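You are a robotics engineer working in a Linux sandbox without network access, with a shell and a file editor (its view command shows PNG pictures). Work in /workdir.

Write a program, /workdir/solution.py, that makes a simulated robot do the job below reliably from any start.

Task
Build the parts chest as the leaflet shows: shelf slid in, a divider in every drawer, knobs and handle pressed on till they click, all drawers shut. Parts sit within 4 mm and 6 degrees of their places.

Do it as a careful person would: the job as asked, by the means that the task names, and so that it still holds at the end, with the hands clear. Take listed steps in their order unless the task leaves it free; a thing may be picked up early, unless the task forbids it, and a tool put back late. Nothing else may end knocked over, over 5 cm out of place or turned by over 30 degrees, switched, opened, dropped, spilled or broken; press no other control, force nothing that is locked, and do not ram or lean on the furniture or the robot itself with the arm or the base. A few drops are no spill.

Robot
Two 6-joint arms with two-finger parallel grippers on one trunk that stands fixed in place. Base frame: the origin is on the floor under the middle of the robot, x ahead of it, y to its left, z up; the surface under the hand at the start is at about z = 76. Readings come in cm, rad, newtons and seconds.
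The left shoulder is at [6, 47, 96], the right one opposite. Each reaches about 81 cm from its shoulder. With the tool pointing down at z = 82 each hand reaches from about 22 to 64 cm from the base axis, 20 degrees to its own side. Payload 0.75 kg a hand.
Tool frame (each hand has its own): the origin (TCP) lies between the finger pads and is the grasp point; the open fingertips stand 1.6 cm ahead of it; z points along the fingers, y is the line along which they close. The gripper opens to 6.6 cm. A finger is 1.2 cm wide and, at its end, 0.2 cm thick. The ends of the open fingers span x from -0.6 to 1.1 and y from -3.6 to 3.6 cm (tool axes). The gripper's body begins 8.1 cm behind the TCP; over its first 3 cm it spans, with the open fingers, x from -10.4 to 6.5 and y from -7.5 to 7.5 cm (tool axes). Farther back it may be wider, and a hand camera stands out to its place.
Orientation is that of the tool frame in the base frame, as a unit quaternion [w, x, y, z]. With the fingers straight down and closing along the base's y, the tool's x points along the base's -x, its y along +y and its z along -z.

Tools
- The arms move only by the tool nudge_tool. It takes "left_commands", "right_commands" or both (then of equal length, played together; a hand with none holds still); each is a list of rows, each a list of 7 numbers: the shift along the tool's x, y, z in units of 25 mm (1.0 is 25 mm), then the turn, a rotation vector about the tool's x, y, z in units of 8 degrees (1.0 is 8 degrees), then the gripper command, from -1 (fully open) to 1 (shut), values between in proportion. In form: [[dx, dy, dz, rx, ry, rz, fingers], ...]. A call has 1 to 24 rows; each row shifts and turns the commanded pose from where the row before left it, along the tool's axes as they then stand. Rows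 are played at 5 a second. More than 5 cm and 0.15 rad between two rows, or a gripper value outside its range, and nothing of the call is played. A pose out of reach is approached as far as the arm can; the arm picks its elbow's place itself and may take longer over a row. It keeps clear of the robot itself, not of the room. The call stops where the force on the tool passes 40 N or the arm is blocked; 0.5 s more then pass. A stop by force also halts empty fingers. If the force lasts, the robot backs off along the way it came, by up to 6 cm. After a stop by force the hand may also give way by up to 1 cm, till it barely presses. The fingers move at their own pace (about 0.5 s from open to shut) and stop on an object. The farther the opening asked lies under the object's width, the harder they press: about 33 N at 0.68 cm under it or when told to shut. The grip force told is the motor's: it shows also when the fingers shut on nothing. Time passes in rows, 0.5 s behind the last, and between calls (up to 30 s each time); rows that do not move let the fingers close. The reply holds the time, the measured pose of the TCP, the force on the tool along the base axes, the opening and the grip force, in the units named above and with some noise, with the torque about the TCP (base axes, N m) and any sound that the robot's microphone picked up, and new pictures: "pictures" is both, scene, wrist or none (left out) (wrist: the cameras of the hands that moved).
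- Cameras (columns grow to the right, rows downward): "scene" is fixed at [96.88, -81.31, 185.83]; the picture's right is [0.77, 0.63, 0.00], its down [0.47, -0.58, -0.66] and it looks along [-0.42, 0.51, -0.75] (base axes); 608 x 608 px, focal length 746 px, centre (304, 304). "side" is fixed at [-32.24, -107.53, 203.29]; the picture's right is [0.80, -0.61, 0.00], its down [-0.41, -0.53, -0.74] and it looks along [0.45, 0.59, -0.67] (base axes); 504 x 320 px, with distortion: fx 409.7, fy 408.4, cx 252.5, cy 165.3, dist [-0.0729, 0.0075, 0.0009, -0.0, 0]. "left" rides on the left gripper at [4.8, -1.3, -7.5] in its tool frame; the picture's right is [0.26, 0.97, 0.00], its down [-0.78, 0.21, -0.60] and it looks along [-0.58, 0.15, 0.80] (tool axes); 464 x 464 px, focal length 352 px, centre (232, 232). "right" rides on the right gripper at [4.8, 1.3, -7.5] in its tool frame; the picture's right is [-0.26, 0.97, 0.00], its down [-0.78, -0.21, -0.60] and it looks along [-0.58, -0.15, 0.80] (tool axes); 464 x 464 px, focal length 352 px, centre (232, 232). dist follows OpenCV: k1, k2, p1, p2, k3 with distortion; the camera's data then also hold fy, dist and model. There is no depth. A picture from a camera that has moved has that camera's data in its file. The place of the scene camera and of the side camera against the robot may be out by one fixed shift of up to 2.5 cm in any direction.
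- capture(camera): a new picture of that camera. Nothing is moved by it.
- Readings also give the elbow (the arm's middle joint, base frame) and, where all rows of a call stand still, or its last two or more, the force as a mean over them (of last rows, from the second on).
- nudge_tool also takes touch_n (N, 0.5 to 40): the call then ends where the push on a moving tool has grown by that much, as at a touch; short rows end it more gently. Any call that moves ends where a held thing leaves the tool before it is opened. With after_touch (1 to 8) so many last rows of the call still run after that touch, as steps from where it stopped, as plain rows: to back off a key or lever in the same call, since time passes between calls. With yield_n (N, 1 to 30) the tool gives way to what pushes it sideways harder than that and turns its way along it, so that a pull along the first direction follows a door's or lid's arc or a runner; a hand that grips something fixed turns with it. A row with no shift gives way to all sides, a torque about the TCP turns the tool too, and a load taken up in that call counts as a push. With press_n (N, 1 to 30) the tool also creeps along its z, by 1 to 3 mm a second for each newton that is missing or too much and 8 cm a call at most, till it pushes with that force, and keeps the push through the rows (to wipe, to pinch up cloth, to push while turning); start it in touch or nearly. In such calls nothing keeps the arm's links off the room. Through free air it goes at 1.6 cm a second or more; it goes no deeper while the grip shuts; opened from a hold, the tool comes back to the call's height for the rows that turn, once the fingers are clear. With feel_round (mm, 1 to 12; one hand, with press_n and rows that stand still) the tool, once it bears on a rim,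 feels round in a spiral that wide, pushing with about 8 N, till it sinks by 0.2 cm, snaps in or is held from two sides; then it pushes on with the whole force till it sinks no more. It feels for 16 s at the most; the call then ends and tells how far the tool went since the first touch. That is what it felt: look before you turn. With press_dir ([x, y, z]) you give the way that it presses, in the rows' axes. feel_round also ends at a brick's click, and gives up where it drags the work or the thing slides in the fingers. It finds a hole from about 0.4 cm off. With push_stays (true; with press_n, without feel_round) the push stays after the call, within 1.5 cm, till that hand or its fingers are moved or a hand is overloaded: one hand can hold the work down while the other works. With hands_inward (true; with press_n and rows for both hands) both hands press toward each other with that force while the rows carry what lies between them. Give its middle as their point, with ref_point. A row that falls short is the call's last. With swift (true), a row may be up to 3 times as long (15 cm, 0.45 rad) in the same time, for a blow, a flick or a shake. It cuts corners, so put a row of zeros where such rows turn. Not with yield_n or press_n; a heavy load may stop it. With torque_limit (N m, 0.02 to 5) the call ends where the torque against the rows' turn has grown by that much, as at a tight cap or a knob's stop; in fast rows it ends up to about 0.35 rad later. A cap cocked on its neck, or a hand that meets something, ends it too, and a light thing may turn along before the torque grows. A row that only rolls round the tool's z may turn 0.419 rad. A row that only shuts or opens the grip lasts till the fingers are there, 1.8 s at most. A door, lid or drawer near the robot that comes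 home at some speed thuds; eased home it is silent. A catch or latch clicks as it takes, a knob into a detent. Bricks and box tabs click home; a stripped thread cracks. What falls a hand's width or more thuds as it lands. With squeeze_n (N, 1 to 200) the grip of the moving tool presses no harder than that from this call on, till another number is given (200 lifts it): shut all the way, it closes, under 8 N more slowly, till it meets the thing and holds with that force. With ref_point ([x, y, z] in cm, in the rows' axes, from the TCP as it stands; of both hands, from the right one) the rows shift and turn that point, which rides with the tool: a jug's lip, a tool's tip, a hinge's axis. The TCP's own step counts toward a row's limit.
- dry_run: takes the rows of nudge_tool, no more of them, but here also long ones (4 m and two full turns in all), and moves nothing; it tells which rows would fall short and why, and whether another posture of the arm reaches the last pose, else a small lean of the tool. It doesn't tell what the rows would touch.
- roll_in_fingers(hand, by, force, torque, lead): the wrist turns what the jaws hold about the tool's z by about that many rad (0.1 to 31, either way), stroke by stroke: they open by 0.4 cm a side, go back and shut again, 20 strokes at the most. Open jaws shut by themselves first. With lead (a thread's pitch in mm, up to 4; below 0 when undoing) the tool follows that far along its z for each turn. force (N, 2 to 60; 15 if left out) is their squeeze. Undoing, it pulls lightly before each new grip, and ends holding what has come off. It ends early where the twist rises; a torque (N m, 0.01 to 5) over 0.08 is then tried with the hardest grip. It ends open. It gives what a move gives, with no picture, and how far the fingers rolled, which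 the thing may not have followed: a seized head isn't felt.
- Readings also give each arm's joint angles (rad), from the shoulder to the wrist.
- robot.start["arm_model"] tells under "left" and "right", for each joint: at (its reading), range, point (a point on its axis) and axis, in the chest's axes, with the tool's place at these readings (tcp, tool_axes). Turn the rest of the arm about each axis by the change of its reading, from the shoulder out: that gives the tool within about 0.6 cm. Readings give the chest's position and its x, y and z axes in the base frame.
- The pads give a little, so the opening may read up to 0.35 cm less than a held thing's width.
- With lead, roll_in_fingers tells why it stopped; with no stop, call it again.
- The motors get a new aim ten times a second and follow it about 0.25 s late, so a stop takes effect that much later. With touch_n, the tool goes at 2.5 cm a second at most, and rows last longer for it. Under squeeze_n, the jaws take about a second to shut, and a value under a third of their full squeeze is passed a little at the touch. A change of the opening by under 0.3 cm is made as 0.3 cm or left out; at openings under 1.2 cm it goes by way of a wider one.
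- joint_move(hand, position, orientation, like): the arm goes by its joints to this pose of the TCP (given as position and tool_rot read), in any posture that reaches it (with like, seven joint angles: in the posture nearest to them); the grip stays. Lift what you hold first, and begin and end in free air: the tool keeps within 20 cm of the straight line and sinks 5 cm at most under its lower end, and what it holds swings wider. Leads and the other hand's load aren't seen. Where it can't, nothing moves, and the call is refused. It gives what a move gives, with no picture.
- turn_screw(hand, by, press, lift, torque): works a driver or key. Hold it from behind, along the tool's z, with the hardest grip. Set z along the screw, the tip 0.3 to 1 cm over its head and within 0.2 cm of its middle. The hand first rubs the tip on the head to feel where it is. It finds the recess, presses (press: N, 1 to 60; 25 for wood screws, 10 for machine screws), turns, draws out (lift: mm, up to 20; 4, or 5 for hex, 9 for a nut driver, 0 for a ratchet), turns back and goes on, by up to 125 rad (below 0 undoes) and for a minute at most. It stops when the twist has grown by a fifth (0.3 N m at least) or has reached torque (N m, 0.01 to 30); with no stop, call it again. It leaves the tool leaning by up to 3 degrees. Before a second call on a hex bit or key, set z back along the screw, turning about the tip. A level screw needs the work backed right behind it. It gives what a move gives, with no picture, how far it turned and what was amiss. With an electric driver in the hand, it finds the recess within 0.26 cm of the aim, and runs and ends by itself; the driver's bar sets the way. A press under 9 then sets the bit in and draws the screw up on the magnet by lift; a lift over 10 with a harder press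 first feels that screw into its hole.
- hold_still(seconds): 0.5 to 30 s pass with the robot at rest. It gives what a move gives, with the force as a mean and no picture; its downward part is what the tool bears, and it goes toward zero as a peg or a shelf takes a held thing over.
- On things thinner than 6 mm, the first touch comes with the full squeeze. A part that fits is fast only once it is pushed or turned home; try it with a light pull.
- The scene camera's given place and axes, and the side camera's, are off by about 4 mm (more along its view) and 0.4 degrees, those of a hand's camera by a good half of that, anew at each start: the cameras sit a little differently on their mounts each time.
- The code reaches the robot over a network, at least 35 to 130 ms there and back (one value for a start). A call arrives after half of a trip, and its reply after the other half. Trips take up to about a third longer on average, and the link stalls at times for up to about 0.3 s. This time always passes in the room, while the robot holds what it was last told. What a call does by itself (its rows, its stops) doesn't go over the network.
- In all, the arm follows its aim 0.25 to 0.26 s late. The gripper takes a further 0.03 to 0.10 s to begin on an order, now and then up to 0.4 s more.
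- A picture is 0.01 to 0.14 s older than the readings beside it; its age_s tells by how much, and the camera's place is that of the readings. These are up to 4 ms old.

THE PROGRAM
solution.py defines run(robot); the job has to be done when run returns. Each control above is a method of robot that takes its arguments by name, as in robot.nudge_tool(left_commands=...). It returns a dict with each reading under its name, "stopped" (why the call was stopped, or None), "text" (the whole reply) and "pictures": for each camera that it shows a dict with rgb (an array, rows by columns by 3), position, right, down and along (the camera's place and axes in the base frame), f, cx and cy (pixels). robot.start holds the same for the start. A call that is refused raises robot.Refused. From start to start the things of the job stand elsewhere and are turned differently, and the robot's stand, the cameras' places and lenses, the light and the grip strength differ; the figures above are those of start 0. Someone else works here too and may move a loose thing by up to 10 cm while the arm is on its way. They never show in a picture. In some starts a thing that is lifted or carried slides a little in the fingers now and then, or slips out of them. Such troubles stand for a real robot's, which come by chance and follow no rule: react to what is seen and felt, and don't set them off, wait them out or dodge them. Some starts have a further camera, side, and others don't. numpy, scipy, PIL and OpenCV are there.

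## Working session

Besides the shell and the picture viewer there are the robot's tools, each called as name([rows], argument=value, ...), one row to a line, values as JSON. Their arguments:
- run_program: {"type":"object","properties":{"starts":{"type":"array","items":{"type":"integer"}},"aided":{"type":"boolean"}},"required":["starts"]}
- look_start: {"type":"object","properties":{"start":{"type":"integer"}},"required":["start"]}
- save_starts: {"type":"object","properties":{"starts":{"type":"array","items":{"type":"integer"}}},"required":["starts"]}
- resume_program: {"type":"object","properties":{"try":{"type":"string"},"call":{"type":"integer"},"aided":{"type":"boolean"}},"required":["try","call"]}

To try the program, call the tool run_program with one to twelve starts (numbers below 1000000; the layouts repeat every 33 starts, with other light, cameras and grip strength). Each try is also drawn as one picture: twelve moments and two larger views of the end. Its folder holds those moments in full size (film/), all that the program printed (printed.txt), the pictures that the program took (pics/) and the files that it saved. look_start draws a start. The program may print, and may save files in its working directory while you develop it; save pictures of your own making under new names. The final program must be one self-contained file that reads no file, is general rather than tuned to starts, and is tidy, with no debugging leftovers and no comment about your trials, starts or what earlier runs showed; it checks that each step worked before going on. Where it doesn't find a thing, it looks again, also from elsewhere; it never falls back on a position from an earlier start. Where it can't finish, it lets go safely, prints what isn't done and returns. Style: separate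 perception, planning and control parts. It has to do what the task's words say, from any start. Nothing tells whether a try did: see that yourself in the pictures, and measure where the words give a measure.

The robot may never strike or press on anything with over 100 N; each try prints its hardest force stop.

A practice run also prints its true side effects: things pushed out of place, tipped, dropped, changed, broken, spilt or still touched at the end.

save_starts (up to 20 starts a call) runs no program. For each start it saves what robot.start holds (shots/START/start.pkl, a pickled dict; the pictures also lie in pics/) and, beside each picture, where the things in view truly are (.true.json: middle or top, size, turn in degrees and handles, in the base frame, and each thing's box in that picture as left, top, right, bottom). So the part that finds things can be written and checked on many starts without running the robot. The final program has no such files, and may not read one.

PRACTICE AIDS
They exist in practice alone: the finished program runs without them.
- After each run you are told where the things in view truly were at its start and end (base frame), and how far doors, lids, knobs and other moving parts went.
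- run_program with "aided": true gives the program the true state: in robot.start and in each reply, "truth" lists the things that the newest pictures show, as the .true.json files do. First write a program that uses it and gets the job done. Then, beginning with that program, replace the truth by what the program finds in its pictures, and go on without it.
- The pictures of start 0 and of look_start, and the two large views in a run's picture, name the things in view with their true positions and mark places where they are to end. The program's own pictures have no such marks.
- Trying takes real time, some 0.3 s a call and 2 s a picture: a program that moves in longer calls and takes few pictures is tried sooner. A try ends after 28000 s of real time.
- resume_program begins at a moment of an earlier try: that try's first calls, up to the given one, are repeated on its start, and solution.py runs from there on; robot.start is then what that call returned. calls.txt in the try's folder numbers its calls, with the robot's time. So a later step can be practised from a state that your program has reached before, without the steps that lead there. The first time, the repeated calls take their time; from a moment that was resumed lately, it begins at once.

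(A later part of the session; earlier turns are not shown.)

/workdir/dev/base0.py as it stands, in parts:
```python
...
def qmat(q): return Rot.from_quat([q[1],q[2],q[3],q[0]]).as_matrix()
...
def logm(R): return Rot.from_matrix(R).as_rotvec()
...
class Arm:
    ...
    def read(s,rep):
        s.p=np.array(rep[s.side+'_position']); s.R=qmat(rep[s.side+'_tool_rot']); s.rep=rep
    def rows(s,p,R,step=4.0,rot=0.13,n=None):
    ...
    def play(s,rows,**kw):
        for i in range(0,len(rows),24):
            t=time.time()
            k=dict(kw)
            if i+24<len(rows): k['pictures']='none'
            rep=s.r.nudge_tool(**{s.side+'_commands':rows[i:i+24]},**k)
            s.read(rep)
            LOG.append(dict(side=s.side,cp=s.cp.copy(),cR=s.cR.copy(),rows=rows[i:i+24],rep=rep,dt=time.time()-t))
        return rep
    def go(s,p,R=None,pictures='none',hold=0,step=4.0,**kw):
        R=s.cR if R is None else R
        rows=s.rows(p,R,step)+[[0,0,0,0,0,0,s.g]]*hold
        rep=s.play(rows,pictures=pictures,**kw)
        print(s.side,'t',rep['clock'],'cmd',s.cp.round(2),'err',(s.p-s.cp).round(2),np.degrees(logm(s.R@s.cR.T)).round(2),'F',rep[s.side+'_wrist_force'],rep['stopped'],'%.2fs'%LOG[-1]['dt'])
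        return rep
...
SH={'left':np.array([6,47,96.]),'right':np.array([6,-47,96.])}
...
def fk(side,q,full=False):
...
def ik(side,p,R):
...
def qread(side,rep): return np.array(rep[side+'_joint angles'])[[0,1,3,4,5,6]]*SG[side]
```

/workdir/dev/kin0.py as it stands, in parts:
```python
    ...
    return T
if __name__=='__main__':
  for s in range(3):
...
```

run_program(starts=[0,4,9,31])

```text
start 0: the program ran to its end; ended at 176 s after 76 calls; force stops 0; side effects: none; picture: runs/004_start0/film.png
truly, at the start (base frame, cm): chest case middle [54.0, 7.9, 81.3], turned -122.0 degrees; ribbed shelf middle [72.1, -24.6, 77.7], turned 81.0 degrees; small steel drawer middle [44.5, 43.1, 77.8], turned -90.0 degrees; drawer divider middle [54.4, -15.5, 78.4], turned -97.0 degrees; small steel drawer middle [47.0, 35.2, 77.8], turned -96.0 degrees; drawer divider middle [54.0, -18.6, 78.4], turned -97.0 degrees; small steel drawer middle [45.0, 25.9, 77.8], turned -94.0 degrees; drawer divider middle [53.6, -21.8, 78.4], turned -97.0 degrees; small steel drawer middle [59.2, 39.7, 77.8], turned -97.0 degrees; drawer divider middle [53.2, -25.0, 78.4], turned -97.0 degrees; small steel drawer middle [59.7, 31.9, 77.8], turned -91.0 degrees; drawer divider middle [52.8, -28.2, 78.4], turned -97.0 degrees; small steel drawer middle [57.7, 23.5, 77.8], turned -71.0 degrees; drawer divider middle [52.5, -31.3, 78.4], turned -97.0 degrees; red knob middle [41.9, -8.2, 76.8], turned 175.0 degrees; red knob middle [38.8, -17.5, 76.9], turned -167.0 degrees
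truly, at the end (base frame, cm): chest case middle [54.0, 7.9, 81.3], turned -122.0 degrees; ribbed shelf middle [72.1, -24.6, 77.7], turned 81.0 degrees; small steel drawer middle [44.5, 43.1, 77.8], turned -90.0 degrees; drawer divider middle [54.4, -15.5, 78.4], turned -97.0 degrees; small steel drawer middle [47.0, 35.2, 77.8], turned -96.0 degrees; drawer divider middle [54.0, -18.6, 78.4], turned -97.0 degrees; small steel drawer middle [45.0, 25.9, 77.8], turned -94.0 degrees; drawer divider middle [53.6, -21.8, 78.4], turned -97.0 degrees; small steel drawer middle [59.2, 39.7, 77.8], turned -97.0 degrees; drawer divider middle [53.2, -25.0, 78.4], turned -97.0 degrees; small steel drawer middle [59.7, 31.9, 77.8], turned -91.0 degrees; drawer divider middle [52.8, -28.2, 78.4], turned -97.0 degrees; small steel drawer middle [57.7, 23.5, 77.8], turned -71.0 degrees; drawer divider middle [52.5, -31.3, 78.4], turned -97.0 degrees; red knob middle [41.9, -8.2, 76.8], turned 175.0 degrees; red knob middle [38.8, -17.5, 76.9], turned -167.0 degrees
 t 126.3 cmd [49.44 -8.22 94.29] err [-0.51  0.08  0.08] [0.04 0.43 0.62] F [-9.4, -5.8, -0.7] None 0.91s
right t 128.3 cmd [50.04 -9.61 92.39] err [-0.09 -0.13  0.29] [0.55 0.23 0.27] F [-3.8, -4.0, 1.3] None 0.79s
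right t 130.1 cmd [40.22 -4.18 94.86] err [ 0.02  0.19 -0.86] [-0.36  0.44  0.04] F [8.6, 9.4, 0.0] None 0.85s
right t 132.1 cmd [ 42.2  -17.89  98.27] err [ 0.2   0.21 -0.43] [0.22 0.81 0.57] F [7.1, 6.7, 0.4] None 0.86s
right t 134.7 cmd [ 45.18 -23.24  98.06] err [-0.3   0.05  0.01] [0.45 0.47 0.2 ] F [-6.9, -4.5, -2.2] None 1.09s
right t 136.9 cmd [38.28 -7.7  95.83] err [-0.09  0.    0.22] [-0.06  0.39 -0.01] F [-5.9, -9.2, -2.0] None 0.88s
right t 139.2 cmd [ 42.83  -6.39 100.91] err [-0.39  0.12  0.15] [0.22 0.39 0.31] F [-8.5, -10.4, -4.1] None 0.91s
right t 141.2 cmd [ 50.6  -19.42  97.83] err [-0.15 -0.27  0.3 ] [ 0.39  0.2  -0.36] F [-10.6, -6.3, -2.5] None 0.80s
right t 142.8 cmd [ 50.91 -15.16  92.34] err [ 0.14 -0.3   0.37] [ 0.37  0.35 -0.06] F [-6.9, -4.9, -1.1] None 0.70s
right t 144.6 cmd [48.76 -8.62 96.73] err [-0.21  0.01  0.2 ] [0.32 0.34 0.36] F [-8.7, -11.5, -3.6] None 0.71s
right t 146.6 cmd [38.53  0.78 97.24] err [ 0.11  0.13 -0.85] [-0.55  0.65  0.04] F [5.2, 10.7, 1.1] None 0.98s
right t 148.8 cmd [ 42.17 -10.35  96.62] err [ 0.16  0.12 -0.66] [-0.15  0.5  -0.32] F [6.9, 5.9, -0.5] None 0.86s
right t 151.4 cmd [ 39.03 -20.44  92.27] err [-0.12  0.45 -0.3 ] [ 0.29  0.62 -0.19] F [6.8, 5.9, -0.7] None 1.03s
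right t 153.6 cmd [ 50.91 -33.85  93.19] err [-0.33  0.02 -0.37] [ 0.82  0.85 -0.36] F [-8.8, 0.0, 0.0] None 0.88s
right t 156.2 cmd [ 50.69 -41.29  99.2 ] err [-0.05  0.05 -0.58] [1.28 0.84 0.35] F [8.4, -0.6, 0.9] None 1.11s
right t 160.1 cmd [ 40.81 -27.05  94.66] err [-0.21 -0.08  0.  ] [ 0.77  0.09 -0.54] F [-9.4, -5.0, -2.6] None 1.34s
right t 162.1 cmd [ 44.23 -23.6  100.14] err [-0.1  -0.14 -0.9 ] [-0.29  1.77 -0.36] F [0.3, -0.7, -3.1] None 0.84s
right t 164.1 cmd [ 48.56 -26.72  97.6 ] err [-0.2  -0.01 -0.01] [0.54 0.49 0.23] F [-14.1, -5.0, -3.8] None 0.83s
right t 166.5 cmd [ 48.33 -11.13  92.  ] err [-0.44  0.04  0.22] [0.4  0.76 0.49] F [-12.2, -10.7, -2.2] None 0.95s
right t 168.7 cmd [ 38.88 -12.95 100.64] err [ 0.15 -0.08 -0.51] [-0.1   0.77  0.24] F [5.9, 6.2, 0.5] None 0.92s
right t 173.4 cmd [ 39.53 -42.24  98.75] err [-0.28  0.23 -0.3 ] [ 1.05  0.38 -0.54] F [6.5, 4.3, 1.5] None 1.54s
right t 176.2 cmd [ 35. -25. 105.] err [-0.23 -0.42 -0.34] [-0.11  0.92  0.34] F [-3.1, -3.4, -3.1] None 0.91s

start 4: the program ran to its end; ended at 174 s after 76 calls; force stops 0; side effects: none; picture: runs/004_start4/film.png
truly, at the start (base frame, cm): chest case middle [58.0, 8.3, 81.3], turned -93.0 degrees; ribbed shelf middle [68.7, -25.1, 77.9], turned 91.0 degrees; small steel drawer middle [45.0, 43.2, 77.8], turned -83.0 degrees; drawer divider middle [52.2, -16.2, 78.4], turned -97.0 degrees; small steel drawer middle [41.6, 32.0, 77.8], turned -90.0 degrees; drawer divider middle [51.8, -19.4, 78.4], turned -97.0 degrees; small steel drawer middle [42.5, 22.5, 77.8], turned -68.0 degrees; drawer divider middle [51.4, -22.6, 78.4], turned -97.0 degrees; small steel drawer middle [65.5, 43.7, 77.8], turned -66.0 degrees; drawer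 divider middle [51.0, -25.7, 78.4], turned -97.0 degrees; small steel drawer middle [57.3, 32.4, 77.8], turned -80.0 degrees; drawer divider middle [50.6, -28.9, 78.4], turned -97.0 degrees; small steel drawer middle [55.7, 23.7, 77.8], turned -80.0 degrees; drawer divider middle [50.2, -32.1, 78.4], turned -97.0 degrees; red knob middle [44.5, -7.9, 76.8], turned -130.0 degrees; red knob middle [39.3, -7.3, 76.9], turned 95.0 degrees
truly, at the end (base frame, cm): chest case middle [58.0, 8.3, 81.3], turned -93.0 degrees; ribbed shelf middle [68.7, -25.1, 77.9], turned 91.0 degrees; small steel drawer middle [45.0, 43.2, 77.8], turned -83.0 degrees; drawer divider middle [52.2, -16.2, 78.4], turned -97.0 degrees; small steel drawer middle [41.6, 32.0, 77.8], turned -90.0 degrees; drawer divider middle [51.8, -19.4, 78.4], turned -97.0 degrees; small steel drawer middle [42.5, 22.5, 77.8], turned -68.0 degrees; drawer divider middle [51.4, -22.6, 78.4], turned -97.0 degrees; small steel drawer middle [65.5, 43.7, 77.8], turned -66.0 degrees; drawer divider middle [51.0, -25.7, 78.4], turned -97.0 degrees; small steel drawer middle [57.3, 32.4, 77.8], turned -80.0 degrees; drawer divider middle [50.6, -28.9, 78.4], turned -97.0 degrees; small steel drawer middle [55.7, 23.7, 77.8], turned -80.0 degrees; drawer divider middle [50.2, -32.1, 78.4], turned -97.0 degrees; red knob middle [44.5, -7.9, 76.8], turned -130.0 degrees; red knob middle [39.3, -7.3, 76.9], turned 95.0 degrees
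ight t 125.2 cmd [49.44 -8.22 94.29] err [-0.48 -0.01  0.13] [0.19 0.11 0.54] F [-7.2, -4.7, -1.3] None 0.87s
right t 127.2 cmd [50.04 -9.61 92.39] err [-0.14 -0.17  0.22] [0.51 0.59 0.17] F [-6.9, -6.7, -1.2] None 0.86s
right t 129.0 cmd [40.22 -4.18 94.86] err [ 0.01 -0.18 -0.85] [-0.51  0.64  0.06] F [5.3, 5.8, -1.8] None 0.87s
right t 131.0 cmd [ 42.2  -17.89  98.27] err [ 0.    0.14 -0.39] [0.38 0.7  0.12] F [8.0, 5.7, 0.1] None 0.91s
right t 133.5 cmd [ 45.18 -23.24  98.06] err [-0.41 -0.    0.02] [0.81 0.49 0.57] F [-6.3, -2.9, -2.0] None 1.30s
right t 135.7 cmd [38.28 -7.7  95.83] err [-0.12 -0.21  0.26] [0.3  0.4  0.16] F [-6.6, -7.9, -1.3] None 1.09s
right t 137.9 cmd [ 42.83  -6.39 100.91] err [-0.33  0.06  0.38] [0.41 0.11 0.59] F [-7.4, -8.7, -3.4] None 0.88s
right t 139.9 cmd [ 50.6  -19.42  97.83] err [-0.24 -0.12  0.31] [ 0.68  0.4  -0.19] F [-6.8, -4.9, -2.1] None 0.89s
right t 141.5 cmd [ 50.91 -15.16  92.34] err [ 0.11 -0.06  0.63] [ 0.55 -0.3  -0.07] F [-0.6, -1.9, 1.2] None 0.81s
right t 143.3 cmd [48.76 -8.62 96.73] err [-0.16  0.08  0.23] [0.7  0.16 0.02] F [-8.8, -9.3, -2.7] None 0.83s
right t 145.2 cmd [38.53  0.78 97.24] err [ 0.    0.02 -0.75] [-0.7   0.44  0.08] F [3.5, 7.0, -0.2] None 0.98s
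right t 147.4 cmd [ 42.17 -10.35  96.62] err [ 0.08  0.12 -0.47] [-0.15  0.85 -0.44] F [7.2, 6.4, -0.1] None 0.92s
right t 150.0 cmd [ 39.03 -20.44  92.27] err [-0.18  0.47 -0.15] [ 0.4   0.59 -0.34] F [5.6, 5.5, -1.1] None 1.08s
right t 152.2 cmd [ 50.91 -33.85  93.19] err [-0.42  0.06 -0.11] [ 0.79  0.34 -0.25] F [-7.9, -0.1, 0.2] None 0.99s
right t 154.8 cmd [ 50.69 -41.29  99.2 ] err [-0.08  0.   -0.57] [1.14 0.49 0.33] F [7.5, -1.1, -1.0] None 1.07s
right t 158.5 cmd [ 40.81 -27.05  94.66] err [-0.22 -0.06  0.24] [ 0.8   0.31 -0.58] F [-8.7, -4.7, -0.9] None 1.38s
right t 160.5 cmd [ 44.23 -23.6  100.14] err [-0.25 -0.34 -1.01] [-0.19  1.77 -0.48] F [1.3, -0.1, -2.9] None 1.00s
right t 162.5 cmd [ 48.56 -26.72  97.6 ] err [-0.21 -0.16  0.17] [0.71 0.2  0.19] F [-11.8, -4.7, -2.8] None 0.96s
right t 164.9 cmd [ 48.33 -11.13  92.  ] err [-0.31 -0.05  0.37] [0.45 0.38 0.39] F [-10.2, -9.9, -1.7] None 1.04s
right t 167.1 cmd [ 38.88 -12.95 100.64] err [ 0.2  -0.13 -0.56] [-0.21  0.53  0.02] F [8.1, 9.0, 1.2] None 1.00s
right t 171.7 cmd [ 39.53 -42.24  98.75] err [-0.1   0.07 -0.35] [ 1.01  0.62 -0.6 ] F [5.7, 2.5, 1.1] None 1.74s
right t 174.4 cmd [ 35. -25. 105.] err [-0.29 -0.41 -0.11] [-0.    0.46  0.23] F [-2.6, -2.8, -2.3] None 0.76s

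start 9: the program ran to its end; ended at 168 s after 77 calls; force stops 0; side effects: none; picture: runs/004_start9/film.png
truly, at the start (base frame, cm): chest case middle [54.8, -20.6, 81.3], turned -85.0 degrees; ribbed shelf middle [61.4, -43.8, 78.3], turned -88.0 degrees; small steel drawer middle [46.1, 20.9, 77.8], turned -86.0 degrees; drawer divider middle [51.8, -35.4, 78.4], turned -88.0 degrees; small steel drawer middle [42.6, 13.3, 77.8], turned -88.0 degrees; drawer divider middle [51.9, -38.6, 78.4], turned -88.0 degrees; small steel drawer middle [43.1, 3.2, 77.8], turned -99.0 degrees; drawer divider middle [52.0, -41.8, 78.4], turned -88.0 degrees; small steel drawer middle [59.2, 20.8, 77.8], turned -76.0 degrees; drawer divider middle [52.1, -45.0, 78.4], turned -88.0 degrees; small steel drawer middle [57.0, 12.4, 77.8], turned -92.0 degrees; drawer divider middle [52.2, -48.2, 78.4], turned -88.0 degrees; small steel drawer middle [60.5, -5.7, 77.8], turned -82.0 degrees; drawer divider middle [52.3, -51.4, 78.4], turned -88.0 degrees; red knob middle [46.0, -62.4, 76.8], turned -132.0 degrees; red knob middle [38.1, -53.4, 76.9], turned -40.0 degrees
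truly, at the end (base frame, cm): chest case middle [54.8, -20.6, 81.3], turned -85.0 degrees; ribbed shelf middle [61.4, -43.8, 78.3], turned -88.0 degrees; small steel drawer middle [46.1, 20.9, 77.8], turned -86.0 degrees; drawer divider middle [51.8, -35.4, 78.4], turned -88.0 degrees; small steel drawer middle [42.6, 13.3, 77.8], turned -88.0 degrees; drawer divider middle [51.9, -38.6, 78.4], turned -88.0 degrees; small steel drawer middle [43.1, 3.2, 77.8], turned -99.0 degrees; drawer divider middle [52.0, -41.8, 78.4], turned -88.0 degrees; small steel drawer middle [59.2, 20.8, 77.8], turned -76.0 degrees; drawer divider middle [52.1, -45.0, 78.4], turned -88.0 degrees; small steel drawer middle [57.0, 12.4, 77.8], turned -92.0 degrees; drawer divider middle [52.2, -48.2, 78.4], turned -88.0 degrees; small steel drawer middle [60.5, -5.7, 77.8], turned -82.0 degrees; drawer divider middle [52.3, -51.4, 78.4], turned -88.0 degrees; red knob middle [46.0, -62.4, 76.8], turned -132.0 degrees; red knob middle [38.1, -53.4, 76.9], turned -40.0 degrees
 39.53 -42.24  98.75] err [ 0.1  -0.13 -0.25] [ 0.52  0.09 -0.71] F [5.8, 1.7, -0.3] None 0.83s
right t 123.8 cmd [ 43.23 -32.26  93.32] err [-0.04 -0.09  0.1 ] [0.13 0.14 0.16] F [-4.2, -2.6, 0.1] None 0.94s
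right t 125.7 cmd [ 41.24 -22.44  96.24] err [ 0.32  0.01 -0.41] [-0.3   0.54 -0.84] F [4.5, 3.9, -0.3] None 0.83s
right t 128.1 cmd [ 41.27 -14.56  94.75] err [ 0.01 -0.51  0.01] [ 0.01  0.26 -1.  ] F [-5.2, -4.6, 0.4] None 0.99s
right t 130.4 cmd [ 46.33 -35.77  93.94] err [-0.52  0.13 -0.32] [0.33 0.3  0.21] F [-5.4, -1.7, 0.0] None 1.02s
right t 135.0 cmd [ 50.91 -33.85  93.19] err [-0.05  0.24  0.33] [ 0.44 -0.39  0.73] F [1.8, 0.6, 2.9] None 1.52s
right t 137.6 cmd [ 50.69 -41.29  99.2 ] err [ 0.02  0.38 -0.49] [0.81 0.87 0.49] F [8.3, -0.5, 0.4] None 0.98s
right t 140.3 cmd [ 39.03 -20.44  92.27] err [-0.21 -0.38 -0.03] [ 0.24  0.15 -0.22] F [-4.6, -5.8, 0.1] None 0.97s
right t 142.1 cmd [ 45.18 -23.24  98.06] err [-0.42 -0.05 -0.07] [ 0.53  0.31 -0.15] F [-8.3, -4.1, -2.9] None 0.78s
right t 144.2 cmd [38.28 -7.7  95.83] err [-0.24 -0.14  0.1 ] [-0.46  0.28  0.11] F [-5.6, -8.8, -1.5] None 0.91s
right t 146.4 cmd [ 42.83  -6.39 100.91] err [-0.27  0.02  0.04] [-0.38  0.35  0.48] F [-6.8, -9.9, -2.8] None 0.87s
right t 148.4 cmd [ 50.6  -19.42  97.83] err [ 0.18 -0.15 -0.07] [ 0.07  0.16 -0.47] F [-5.7, -3.7, -1.1] None 0.83s
right t 149.9 cmd [ 50.91 -15.16  92.34] err [ 0.4  -0.2   0.52] [ 0.46 -0.22  0.01] F [0.9, 0.0, 2.6] None 0.73s
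right t 151.7 cmd [48.76 -8.62 96.73] err [-0.32  0.17  0.09] [-0.09  0.41  0.29] F [-8.6, -9.7, -2.1] None 0.83s
right t 153.7 cmd [38.53  0.78 97.24] err [-0.04  0.21 -0.8 ] [-1.31  0.26  0.23] F [4.9, 11.5, 0.9] None 0.87s
right t 155.8 cmd [ 42.17 -10.35  96.62] err [ 0.08  0.28 -0.58] [-0.64  0.33 -0.29] F [7.4, 7.4, -0.1] None 0.91s
right t 158.4 cmd [ 38.88 -12.95 100.64] err [ 0.11 -0.09  0.2 ] [ 0.03  0.17 -0.55] F [-8.7, -10.9, -4.6] None 1.16s
right t 160.5 cmd [ 48.33 -11.13  92.  ] err [-0.36  0.41  0.32] [ 0.28 -0.1  -0.16] F [-4.7, -3.9, -0.8] None 0.97s
right t 162.9 cmd [ 40.81 -27.05  94.66] err [ 0.22  0.31 -0.68] [-0.22  0.39 -0.34] F [9.4, 5.8, -0.1] None 1.06s
right t 164.9 cmd [ 44.23 -23.6  100.14] err [ 0.05 -0.08 -1.12] [-1.14  1.62 -0.7 ] F [0.8, 0.2, -3.6] None 0.93s
right t 166.8 cmd [ 48.56 -26.72  97.6 ] err [-0.03  0.25  0.03] [0.31 0.14 0.54] F [-12.5, -4.1, -2.8] None 0.92s
right t 168.4 cmd [ 35. -25. 105.] err [ 0.4  -0.1  -0.24] [0.23 0.69 0.  ] F [6.1, 3.6, 3.1] None 0.56s

start 31: the program ran to its end; ended at 172 s after 76 calls; force stops 0; side effects: none; picture: runs/004_start31/film.png
truly, at the start (base frame, cm): chest case middle [59.3, 9.5, 81.3], turned -91.0 degrees; ribbed shelf middle [61.2, -23.7, 78.3], turned -88.0 degrees; small steel drawer middle [45.0, 42.1, 77.8], turned -129.0 degrees; drawer divider middle [52.2, -15.5, 78.4], turned -90.0 degrees; small steel drawer middle [46.4, 32.4, 77.8], turned -90.0 degrees; drawer divider middle [52.2, -18.7, 78.4], turned -90.0 degrees; small steel drawer middle [43.6, 21.8, 77.8], turned -64.0 degrees; drawer divider middle [52.2, -21.9, 78.4], turned -90.0 degrees; small steel drawer middle [58.2, 42.7, 77.8], turned -104.0 degrees; drawer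 divider middle [52.2, -25.1, 78.4], turned -90.0 degrees; small steel drawer middle [59.7, 30.3, 77.8], turned -98.0 degrees; drawer divider middle [52.2, -28.3, 78.4], turned -90.0 degrees; small steel drawer middle [58.4, 22.9, 77.8], turned -90.0 degrees; drawer divider middle [52.2, -31.5, 78.4], turned -90.0 degrees; red knob middle [61.3, -41.2, 76.9], turned 14.0 degrees; red knob middle [43.7, -3.5, 76.8], turned -92.0 degrees
truly, at the end (base frame, cm): chest case middle [59.3, 9.5, 81.3], turned -91.0 degrees; ribbed shelf middle [61.2, -23.7, 78.3], turned -88.0 degrees; small steel drawer middle [45.0, 42.1, 77.8], turned -129.0 degrees; drawer divider middle [52.2, -15.5, 78.4], turned -90.0 degrees; small steel drawer middle [46.4, 32.4, 77.8], turned -90.0 degrees; drawer divider middle [52.2, -18.7, 78.4], turned -90.0 degrees; small steel drawer middle [43.6, 21.8, 77.8], turned -64.0 degrees; drawer divider middle [52.2, -21.9, 78.4], turned -90.0 degrees; small steel drawer middle [58.2, 42.7, 77.8], turned -104.0 degrees; drawer divider middle [52.2, -25.1, 78.4], turned -90.0 degrees; small steel drawer middle [59.7, 30.3, 77.8], turned -98.0 degrees; drawer divider middle [52.2, -28.3, 78.4], turned -90.0 degrees; small steel drawer middle [58.4, 22.9, 77.8], turned -90.0 degrees; drawer divider middle [52.2, -31.5, 78.4], turned -90.0 degrees; red knob middle [61.3, -41.2, 76.9], turned 14.0 degrees; red knob middle [43.7, -3.5, 76.8], turned -92.0 degrees
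ht t 122.5 cmd [49.44 -8.22 94.29] err [-0.4   0.03  0.13] [0.16 0.47 0.51] F [-8.8, -6.0, -0.3] None 0.75s
right t 124.4 cmd [50.04 -9.61 92.39] err [-0.07 -0.2   0.32] [0.46 0.13 0.11] F [-3.9, -3.8, 0.2] None 0.84s
right t 126.2 cmd [40.22 -4.18 94.86] err [-0.22  0.14 -0.71] [-0.57  0.98  0.1 ] F [4.2, 6.0, -1.6] None 0.83s
right t 128.2 cmd [ 42.2  -17.89  98.27] err [ 0.16  0.29 -0.3 ] [0.02 0.67 0.33] F [8.0, 6.0, -0.2] None 0.79s
right t 130.8 cmd [ 45.18 -23.24  98.06] err [-0.31 -0.03  0.23] [0.71 0.15 0.33] F [-6.8, -5.2, -2.5] None 1.07s
right t 132.9 cmd [38.28 -7.7  95.83] err [-0.44 -0.11  0.11] [0.23 0.17 0.12] F [-5.4, -7.6, -1.3] None 0.88s
right t 135.1 cmd [ 42.83  -6.39 100.91] err [-0.45  0.05  0.31] [0.38 0.43 0.33] F [-7.1, -9.9, -2.6] None 1.01s
right t 137.1 cmd [ 50.6  -19.42  97.83] err [-0.03 -0.27  0.19] [ 0.55  0.37 -0.61] F [-6.5, -4.8, -1.9] None 0.82s
right t 138.7 cmd [ 50.91 -15.16  92.34] err [ 0.29 -0.21  0.65] [ 1.03 -0.12 -0.21] F [0.2, 0.6, 2.4] None 0.70s
right t 140.4 cmd [48.76 -8.62 96.73] err [-0.13 -0.19  0.25] [ 0.09  0.3  -0.25] F [-8.5, -10.2, -2.6] None 0.72s
right t 142.4 cmd [38.53  0.78 97.24] err [-0.03  0.26 -0.8 ] [-0.51  0.66 -0.12] F [5.6, 10.9, 0.3] None 0.81s
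right t 144.6 cmd [ 42.17 -10.35  96.62] err [-0.01  0.08 -0.62] [ 0.01  0.67 -0.3 ] F [3.9, 4.5, -1.1] None 0.82s
right t 147.2 cmd [ 39.03 -20.44  92.27] err [-0.26  0.15 -0.27] [ 0.47  0.44 -0.24] F [6.4, 5.1, 0.0] None 0.92s
right t 149.3 cmd [ 50.91 -33.85  93.19] err [-0.6   0.   -0.02] [ 1.    0.65 -0.29] F [-7.5, -0.7, -0.8] None 0.85s
right t 151.9 cmd [ 50.69 -41.29  99.2 ] err [-0.21  0.11 -0.69] [1.2  0.95 0.27] F [7.8, -0.5, -0.4] None 1.06s
right t 155.7 cmd [ 40.81 -27.05  94.66] err [-0.21 -0.09  0.05] [ 0.77  0.09 -0.54] F [-8.7, -4.1, -1.5] None 1.38s
right t 157.7 cmd [ 44.23 -23.6  100.14] err [-0.09 -0.27 -0.91] [-0.3   1.65 -0.47] F [1.0, 0.2, -3.7] None 0.77s
right t 159.6 cmd [ 48.56 -26.72  97.6 ] err [-0.17 -0.03  0.06] [1.   0.52 0.13] F [-12.6, -4.3, -3.1] None 0.91s
right t 162.0 cmd [ 48.33 -11.13  92.  ] err [-0.18  0.09  0.1 ] [ 0.51  0.45 -0.06] F [-9.6, -9.0, -1.9] None 0.98s
right t 164.2 cmd [ 38.88 -12.95 100.64] err [ 0.21  0.09 -0.47] [ 0.    0.66 -0.11] F [10.1, 12.3, 3.3] None 0.92s
right t 168.8 cmd [ 39.53 -42.24  98.75] err [-0.09  0.18 -0.35] [ 0.93  0.37 -0.22] F [6.3, 3.9, 0.5] None 1.81s
right t 171.5 cmd [ 35. -25. 105.] err [-0.24 -0.51 -0.09] [0.34 0.57 0.11] F [-4.0, -3.1, -2.9] None 0.96s
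```

```bash
ls /workdir/runs
```

```text
003_start0
004_start0
004_start31
004_start4
004_start9
```

```bash
cd /workdir
cat > dev/ba.py <<'E'
import sys,pickle,cv2,numpy as np
from base0 import *
from scipy.optimize import least_squares
from scipy.sparse import lil_matrix
from scipy.sparse.csgraph import connected_components
import scipy.sparse as sp
def cam(p): 
    R=np.array([p['right'],p['down'],p['along']]).T; u,_,v=np.linalg.svd(R); return np.array(p['position']),u@v
def toplane(C,R,uv,f=352.2,z=76):
    d=np.c_[(uv-231.5)/f,np.ones(len(uv))]@R.T
    return C+d*((z-C[2])/d[:,2])[:,None]
def proj(C,R,X,f=352.2):
    Y=(X-C)@R; return Y[:,:2]/Y[:,2:]*f+231.5
def feats(im,C,R,res=0.07):
    g=cv2.cvtColor(im,cv2.COLOR_RGB2GRAY)
    ax=R[:,2]; c=C+ax*(76-C[2])/ax[2]
    n=700; o=c[:2]-n*res/2
    A=np.array([[res,0,o[0]],[0,-res,o[1]+n*res],[0,0,76.]])-np.outer(C,[0,0,1])
    K=np.array([[352.2,0,231.5],[0,352.2,231.5],[0,0,1]]); H=K@R.T@A
    w=cv2.warpPerspective(g,H,(n,n),flags=cv2.INTER_LINEAR|cv2.WARP_INVERSE_MAP)
    m=cv2.erode((w>55).astype(np.uint8),np.ones((13,13)))
    kp,de=cv2.SIFT_create(1500,contrastThreshold=0.008).detectAndCompute(w,m)
    if de is None: return np.zeros((0,2)),np.zeros((0,2)),np.zeros((0,128),np.float32)
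    p=np.array([k.pt for k in kp])-0.25
    uv=cv2.perspectiveTransform(p[None],H)[0]
    xy=np.c_[o[0]+p[:,0]*res,o[1]+(n-p[:,1])*res]
    ok=(xy[:,0]>36)&(np.linalg.norm(xy-C[:2],axis=1)<50)
    return uv[ok],xy[ok],de[ok]
def solve(views):
    F=[feats(v['rgb'],v['C'],v['R']) for v in views]
    off=np.cumsum([0]+[len(f[0]) for f in F]); E=[]
    bf=cv2.BFMatcher()
    for i in range(len(F)):
        for j in range(i):
            if len(F[i][0])<10 or len(F[j][0])<10: continue
            if np.linalg.norm(np.median(F[i][1],0)-np.median(F[j][1],0))>30: continue
            D=np.linalg.norm(F[i][1][:,None]-F[j][1][None],axis=2)<6
            a,b=F[i][2],F[j][2]
            S=(a*a).sum(1)[:,None]+(b*b).sum(1)[None]-2*a@b.T; S[~D]=1e9
            k=S.argmin(1); s1=S[np.arange(len(a)),k]; S2=np.partition(S,1,axis=1)[:,1]
            ok=np.where((s1<.6*S2)&(s1<9e4)&(S.argmin(0)[k]==np.arange(len(a))))[0]
            if len(ok)<12: continue
            H,inl=cv2.findHomography(F[i][1][ok],F[j][1][k[ok]],cv2.RANSAC,0.15)
            if H is None or inl.sum()<12: continue
            ok=ok[inl[:,0]>0]; E+= [(off[i]+x,off[j]+k[x]) for x in ok]
    E=np.array(E); n=off[-1]
    nc,lab=connected_components(sp.coo_matrix((np.ones(len(E)),(E[:,0],E[:,1])),shape=(n,n)),directed=False)
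    cnt=np.bincount(lab); vi=np.repeat(np.arange(len(F)),np.diff(off)); uv=np.vstack([f[0] for f in F]); xy=np.vstack([f[1] for f in F])
    ok=cnt[lab]>=3; vi,uv,xy=vi[ok],uv[ok],xy[ok]; _,pi=np.unique(lab[ok],return_inverse=True)
    X=np.c_[np.bincount(pi,xy[:,0]),np.bincount(pi,xy[:,1])]/np.bincount(pi)[:,None]; X=np.c_[X,np.full(len(X),76.)]
    C=np.array([v['C'] for v in views]); R=np.array([v['R'] for v in views]); C0,R0=C.copy(),R.copy(); nv=len(C); npt=len(X)
    for it in range(30):
        sc=max(0.5,20*0.7**it)
        Y=np.einsum('nij,ni->nj',R[vi],X[pi]-C[vi]); r=Y[:,:2]/Y[:,2:]*352.2+231.5-uv
        e=np.linalg.norm(r,axis=1); w=1/np.sqrt(1+(e/sc)**2)/sc
        Jp=np.zeros((len(r),2,3)); Jp[:,0,0]=Jp[:,1,1]=352.2/Y[:,2]; Jp[:,:,2]=-352.2*Y[:,:2]/Y[:,2:]**2
        JX=np.einsum('nab,nib->nai',Jp,R[vi]); Jw=np.cross(JX,(X[pi]-C[vi])[:,None,:])
        J=np.concatenate([-JX,Jw,JX],2)*w[:,None,None]
        cols=np.concatenate([vi[:,None]*6+np.arange(6),nv*6+pi[:,None]*3+np.arange(3)],1)
        Js=sp.coo_matrix((J.ravel(),(np.repeat(np.arange(2*len(r)),9),np.repeat(cols,2,0).ravel())),shape=(2*len(r),nv*6+npt*3)).tocsr()
        pr=np.r_[np.tile([1/1.5]*3+[1/.08]*3,nv),np.zeros(npt*3)+1e-3]
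        x0=np.r_[np.c_[C-C0,Rot.from_matrix(R@R0.transpose(0,2,1)).as_rotvec()].ravel(),np.zeros(npt*3)]
        dz=X[:,2]-76; pr[nv*6+2::3]=1/0.03/(1+(dz/.05)**2)*(1 if it>12 else .1); x0[nv*6+2::3]=dz
        H=(Js.T@Js+sp.diags(pr**2)).tocsc(); g=Js.T@(r*w[:,None]).ravel()+pr**2*x0
        A=H[:nv*6,:nv*6].toarray(); B=H[:nv*6,nv*6:]; Dm=H[nv*6:,nv*6:].tobsr((3,3)); Di=sp.bsr_matrix((np.linalg.inv(Dm.data),Dm.indices,Dm.indptr))
        BD=B@Di; Sm=A-(BD@B.T).toarray(); dc=-np.linalg.solve(Sm,g[:nv*6]-BD@g[nv*6:]); dp=-Di@(g[nv*6:]+B.T@dc)
        dc=dc.reshape(-1,6); C+=dc[:,:3]; R=Rot.from_rotvec(dc[:,3:]).as_matrix()@R; X+=dp.reshape(-1,3)
    print('points',npt,'obs',len(r),'med err',np.median(e).round(2),'on plane',(abs(X[:,2]-76)<.1).mean().round(2))
    for k,v in enumerate(views): v['Ct'],v['Rt'],v['n']=C[k],R[k],int(((vi==k)&(e<1.2)).sum())
    return X
def load(d):
    views=[]
    for l in pickle.load(open(d+'/log.pkl','rb')):
        for c,p in l['rep']['pictures'].items():
            if c in SH:
                C,R=cam(p); rep=l['rep']
                views.append(dict(side=c,rgb=p['rgb'],C=C,R=R,q=qread(c,rep),p=np.array(rep[c+'_position']),Rtool=qmat(rep[c+'_tool_rot']),cp=l['cp'],cR=l['cR'],F=rep[c+'_wrist_force'],M=rep[c+'_moment'],open=rep[c+'_opening']))
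    return views
if __name__=='__main__':
    for d in sys.argv[1:]:
        views=load(d); X=solve(views)
        pickle.dump((views,X),open(d+'/ba.pkl','wb'))
E
cd dev; time python3 ba.py ../runs/004_start0 ../runs/004_start4 ../runs/004_start9 ../runs/004_start31
python3 - <<'E'
import pickle,numpy as np
from base0 import *
np.set_printoptions(precision=2,suppress=True,linewidth=200)
views,X=pickle.load(open('../runs/004_start0/ba.pkl','rb'))
for v in views[::3]:
    off=v['R'].T@(v['p']-v['C'])
    pt=v['Ct']+v['Rt']@off
    print(v['side'][0],v['n'],v['q'],'dTCP',pt-v['p'],'rot world',np.degrees(logm(v['Rt']@v['R'].T)),'tool',v['Rtool'].T@np.degrees(logm(v['Rt']@v['R'].T)), v['Rtool'].T@(v['C']-v['p']))
E
```

```text
points 3103 obs 18683 med err 0.19 on plane 0.95
points 3224 obs 20678 med err 0.24 on plane 0.93
points 3244 obs 21848 med err 0.2 on plane 0.94
points 3543 obs 21544 med err 0.18 on plane 0.95
l 375 [-0.43  0.15  1.65 -0.14  1.36 -0.43] dTCP [ 0.22  0.07 -0.23] rot world [-0.74 -1.69  2.73] tool [ 0.99 -1.96 -2.45] [ 4.78 -1.39 -7.49]
l 214 [-0.35  0.34  1.42  0.06  1.65  0.44] dTCP [ 0.5   0.01 -0.32] rot world [ 0.02 -2.61  2.18] tool [-1.25 -1.96 -2.48] [ 4.69 -1.37 -7.51]
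l 89 [-0.68  0.16  1.58 -0.11  1.11  0.38] dTCP [ 0.04  0.29 -0.14] rot world [-2.06 -0.88  2.45] tool [-0.46 -2.2  -2.44] [ 4.67 -1.36 -7.45]
l 285 [-0.27  0.64  1.01 -0.1   1.73 -0.28] dTCP [ 0.15 -0.14 -0.27] rot world [ 0.23 -2.11  2.62] tool [ 0.43 -2.2  -2.52] [ 4.77 -1.4  -7.52]
l 385 [ 0.    0.33  1.61 -0.25  1.43 -1.18] dTCP [ 0.49 -0.13 -0.19] rot world [ 0.84 -1.6   2.91] tool [ 2.08 -0.97 -2.54] [ 4.89 -1.29 -7.48]
l 582 [-0.29  0.03  1.8  -0.12  1.31 -1.21] dTCP [ 0.36 -0.13 -0.17] rot world [-0.68 -1.98  2.71] tool [ 2.28 -0.73 -2.45] [ 4.9  -1.31 -7.5 ]
l 486 [-0.61  0.35  1.41 -0.04  1.22 -2.19] dTCP [-0.1  -0.33  0.  ] rot world [-1.84 -1.78  2.45] tool [ 2.05  1.62 -2.39] [ 4.89 -1.22 -7.49]
l 326 [-0.77  0.52  1.1   0.44  1.84 -1.02] dTCP [-0.1  -0.26 -0.52] rot world [-1.86 -3.38  0.87] tool [ 2.37 -1.81 -2.6 ] [ 4.83 -1.38 -7.59]
l 206 [-0.76  0.75  0.76 -0.07  1.58 -0.46] dTCP [-0.37  0.14 -0.18] rot world [-1.68 -1.29  2.59] tool [ 1.17 -1.95 -2.45] [ 4.76 -1.4  -7.49]
l 201 [-0.89  0.74  0.91  0.23  1.5   0.38] dTCP [-0.22  0.06 -0.07] rot world [-2.29 -1.81  1.79] tool [-0.89 -2.27 -2.4 ] [ 4.65 -1.31 -7.52]
l 166 [-0.16  0.02  1.85  0.19  0.76  1.53] dTCP [ 0.46 -0.31  0.3 ] rot world [-2.09 -2.39  1.45] tool [-2.47 -0.5  -2.43] [ 4.63 -1.23 -7.54]
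l 222 [-0.43  0.33  1.3  -0.09  1.38  1.27] dTCP [ 0.36  0.03 -0.19] rot world [-1.16 -1.6   2.62] tool [-2.03 -0.71 -2.47] [ 4.63 -1.25 -7.52]
r 176 [ 0.48  0.11  1.89 -0.23  1.01 -0.15] dTCP [-0.97  0.57 -0.13] rot world [ 1.65  4.1  -2.58] tool [-3.75  2.49  2.44] [ 4.84  1.29 -7.29]
r 188 [ 0.29  0.09  1.91 -0.03  0.88 -1.11] dTCP [-1.01  0.56 -0.13] rot world [ 2.21  3.38 -2.18] tool [-3.43 -1.05  2.87] [ 4.81  1.35 -7.32]
r 195 [ 0.43  0.26  1.43 -0.26  1.54 -0.56] dTCP [-1.09  0.68 -0.17] rot world [ 2.46  4.31 -1.63] tool [-5.19  0.41  0.48] [ 4.74  1.3  -7.31]
r 214 [ 0.9   0.55  1.09 -0.07  1.27 -0.67] dTCP [-0.11 -0.44  0.01] rot world [ 0.16  4.5  -0.98] tool [-4.31  0.05  1.62] [ 4.81  1.36 -7.32]
r 281 [ 0.27  0.5   1.2  -0.42  1.64 -0.9 ] dTCP [-1.35  0.75 -0.22] rot world [ 3.03  3.97 -2.12] tool [-5.29 -1.2  -0.09] [ 4.72  1.31 -7.29]
r 15 [0.61 0.57 1.21 0.44 1.02 0.23] dTCP [ 0.14 -0.08  0.77] rot world [ 2.16  3.92 -0.46] tool [-2.67  2.62  2.5 ] [ 4.84  1.15 -7.32]
r 202 [ 0.73  0.33  1.41 -0.14  1.32  0.57] dTCP [-0.42  0.24 -0.04] rot world [ 1.2   4.61 -1.44] tool [-1.85  4.4   1.42] [ 4.85  1.29 -7.31]
r 237 [ 0.92  0.55  0.97 -0.21  1.43  2.06] dTCP [ 0.26 -0.26 -0.13] rot world [ 0.47  4.45 -0.76] tool [3.94 2.04 0.99] [ 4.78  1.19 -7.32]
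r 336 [ 0.83  0.69  0.86 -0.29  1.42  2.37] dTCP [ 0.16 -0.43 -0.12] rot world [ 0.78  4.49 -1.06] tool [4.53 0.71 0.94] [ 4.78  1.18 -7.33]
r 306 [0.66 0.25 1.72 0.06 1.09 1.3 ] dTCP [-0.14  0.47  0.33] rot world [ 1.76  4.1  -1.82] tool [1.09 4.13 2.24] [ 4.77  1.18 -7.31]
r 362 [0.49 0.59 1.2  0.06 1.94 0.78] dTCP [-0.18  0.85  0.69] rot world [ 3.2   4.39 -1.57] tool [-1.91  5.17 -1.28] [ 4.71  1.28 -7.33]
r 223 [ 0.79  0.83  0.75 -0.23  1.62  1.18] dTCP [-0.1   0.    0.07] rot world [ 1.18  4.88 -1.07] tool [0.9  5.06 0.21] [ 4.83  1.26 -7.32]
real	2m40.713s
user	4m40.412s
sys	0m10.486s
```

```bash
cd /workdir/dev; cat > fit1.py <<'E'
import pickle,numpy as np
from base0 import *
np.set_printoptions(precision=3,suppress=True,linewidth=200)
for s in (0,4,9,31):
  views,X=pickle.load(open(f'../runs/004_start{s}/ba.pkl','rb'))
  for side in SH:
    V=[v for v in views if v['side']==side]
    D=[];W=[];M=[];MR=[];Q=[]
    for v in V:
        p,R=fk(side,v['q']); D.append(v['p']-p); W.append(np.degrees(logm(R.T@v['Rtool'])))
        M.append(R.T@(v['C']-p)); MR.append(np.degrees(logm(R.T@v['R'])))
        Q.append(ik(side,v['p'],v['Rtool'])-v['q'])
    print(s,side,'tcp-fk',np.mean(D,0),np.std(D,0),'rot',np.mean(W,0),np.std(W,0)); print('    mount',np.mean(M,0),np.std(M,0),np.mean(MR,0),np.std(MR,0),'dq',np.std(Q,0))
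    A=np.vstack([np.c_[v['Rtool'],np.eye(3)] for v in V]); b=np.concatenate([v['C']-v['p'] for v in V])
    x=np.linalg.lstsq(A,b,rcond=None)[0]; print('    C-p=R m + b',x,np.std(A@x-b), 'relrot std',np.std([np.degrees(logm(V[0]['R'].T@V[0]['Rtool']@v['Rtool'].T@v['R'])) for v in V],0))
E
python3 fit1.py
```

```text
0 left tcp-fk [ 0.008 -0.003  0.006] [0.02  0.032 0.036] rot [ 0.003 -0.058 -0.033] [0.072 0.064 0.068]
    mount [ 4.77  -1.34  -7.512] [0.1   0.071 0.045] [-31.247 -24.007  72.413] [0.062 0.105 0.055] dq [0.001 0.001 0.001 0.001 0.001 0.001]
    C-p=R m + b [ 4.764 -1.26  -7.507 -0.025 -0.138  0.01 ] 0.014705828556516694 relrot std [0.062 0.07  0.061]
0 right tcp-fk [-0.002  0.    -0.003] [0.026 0.027 0.028] rot [ 0.014 -0.038  0.051] [0.059 0.057 0.057]
    mount [ 4.778  1.261 -7.312] [0.058 0.072 0.034] [-25.766 -33.401 100.851] [0.065 0.095 0.049] dq [0.001 0.001 0.001 0.001 0.001 0.001]
    C-p=R m + b [ 4.766  1.257 -7.494 -0.036 -0.014 -0.193] 0.015270632425835418 relrot std [0.077 0.061 0.047]
4 left tcp-fk [ 0.006 -0.001  0.015] [0.025 0.028 0.031] rot [-0.002 -0.04  -0.048] [0.059 0.067 0.066]
    mount [ 4.776 -1.315 -7.514] [0.067 0.048 0.032] [-31.234 -23.981  72.399] [0.051 0.086 0.053] dq [0.001 0.001 0.002 0.001 0.002 0.001]
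    C-p=R m + b [ 4.773 -1.262 -7.506 -0.024 -0.089  0.001] 0.017168220470695404 relrot std [0.069 0.056 0.055]
4 right tcp-fk [0.004 0.002 0.013] [0.022 0.035 0.037] rot [-0.005 -0.043  0.051] [0.054 0.068 0.075]
    mount [ 4.77   1.267 -7.379] [0.038 0.056 0.032] [-25.756 -33.393 100.847] [0.073 0.08  0.071] dq [0.001 0.001 0.002 0.001 0.002 0.001]
    C-p=R m + b [ 4.771  1.26  -7.502 -0.024 -0.008 -0.142] 0.015682168860871124 relrot std [0.075 0.06  0.055]
9 left tcp-fk [ 0.001 -0.003  0.004] [0.023 0.029 0.034] rot [ 0.005 -0.051 -0.025] [0.064 0.062 0.067]
    mount [ 4.818 -1.283 -7.516] [0.046 0.082 0.039] [-31.204 -24.021  72.364] [0.072 0.049 0.044] dq [0.001 0.001 0.001 0.001 0.001 0.001]
    C-p=R m + b [ 4.768 -1.264 -7.5   -0.097 -0.023  0.011] 0.015520491876394045 relrot std [0.042 0.035 0.056]
9 right tcp-fk [0.002 0.007 0.011] [0.029 0.034 0.032] rot [ 0.004 -0.049  0.062] [0.069 0.066 0.072]
    mount [ 4.769  1.276 -7.372] [0.05  0.052 0.032] [-25.722 -33.433 100.791] [0.061 0.071 0.058] dq [0.001 0.001 0.002 0.001 0.002 0.001]
    C-p=R m + b [ 4.773  1.261 -7.511 -0.021  0.018 -0.156] 0.01507814294492358 relrot std [0.048 0.058 0.053]
31 left tcp-fk [0.005 0.    0.01 ] [0.022 0.033 0.031] rot [ 0.003 -0.064 -0.047] [0.059 0.055 0.068]
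    mount [ 4.813 -1.264 -7.526] [0.046 0.07  0.035] [-31.173 -23.978  72.385] [0.069 0.062 0.05 ] dq [0.001 0.001 0.002 0.001 0.001 0.001]
    C-p=R m + b [ 4.772 -1.262 -7.516 -0.09   0.015 -0.002] 0.01510089477796893 relrot std [0.059 0.055 0.055]
31 right tcp-fk [0.003 0.004 0.016] [0.028 0.024 0.029] rot [-0.009 -0.041  0.043] [0.07  0.064 0.064]
    mount [ 4.767  1.282 -7.381] [0.038 0.039 0.033] [-25.69  -33.375 100.843] [0.08  0.069 0.056] dq [0.001 0.001 0.002 0.001 0.002 0.001]
    C-p=R m + b [ 4.765  1.26  -7.5   -0.016  0.021 -0.14 ] 0.016902686478423676 relrot std [0.052 0.051 0.054]
```

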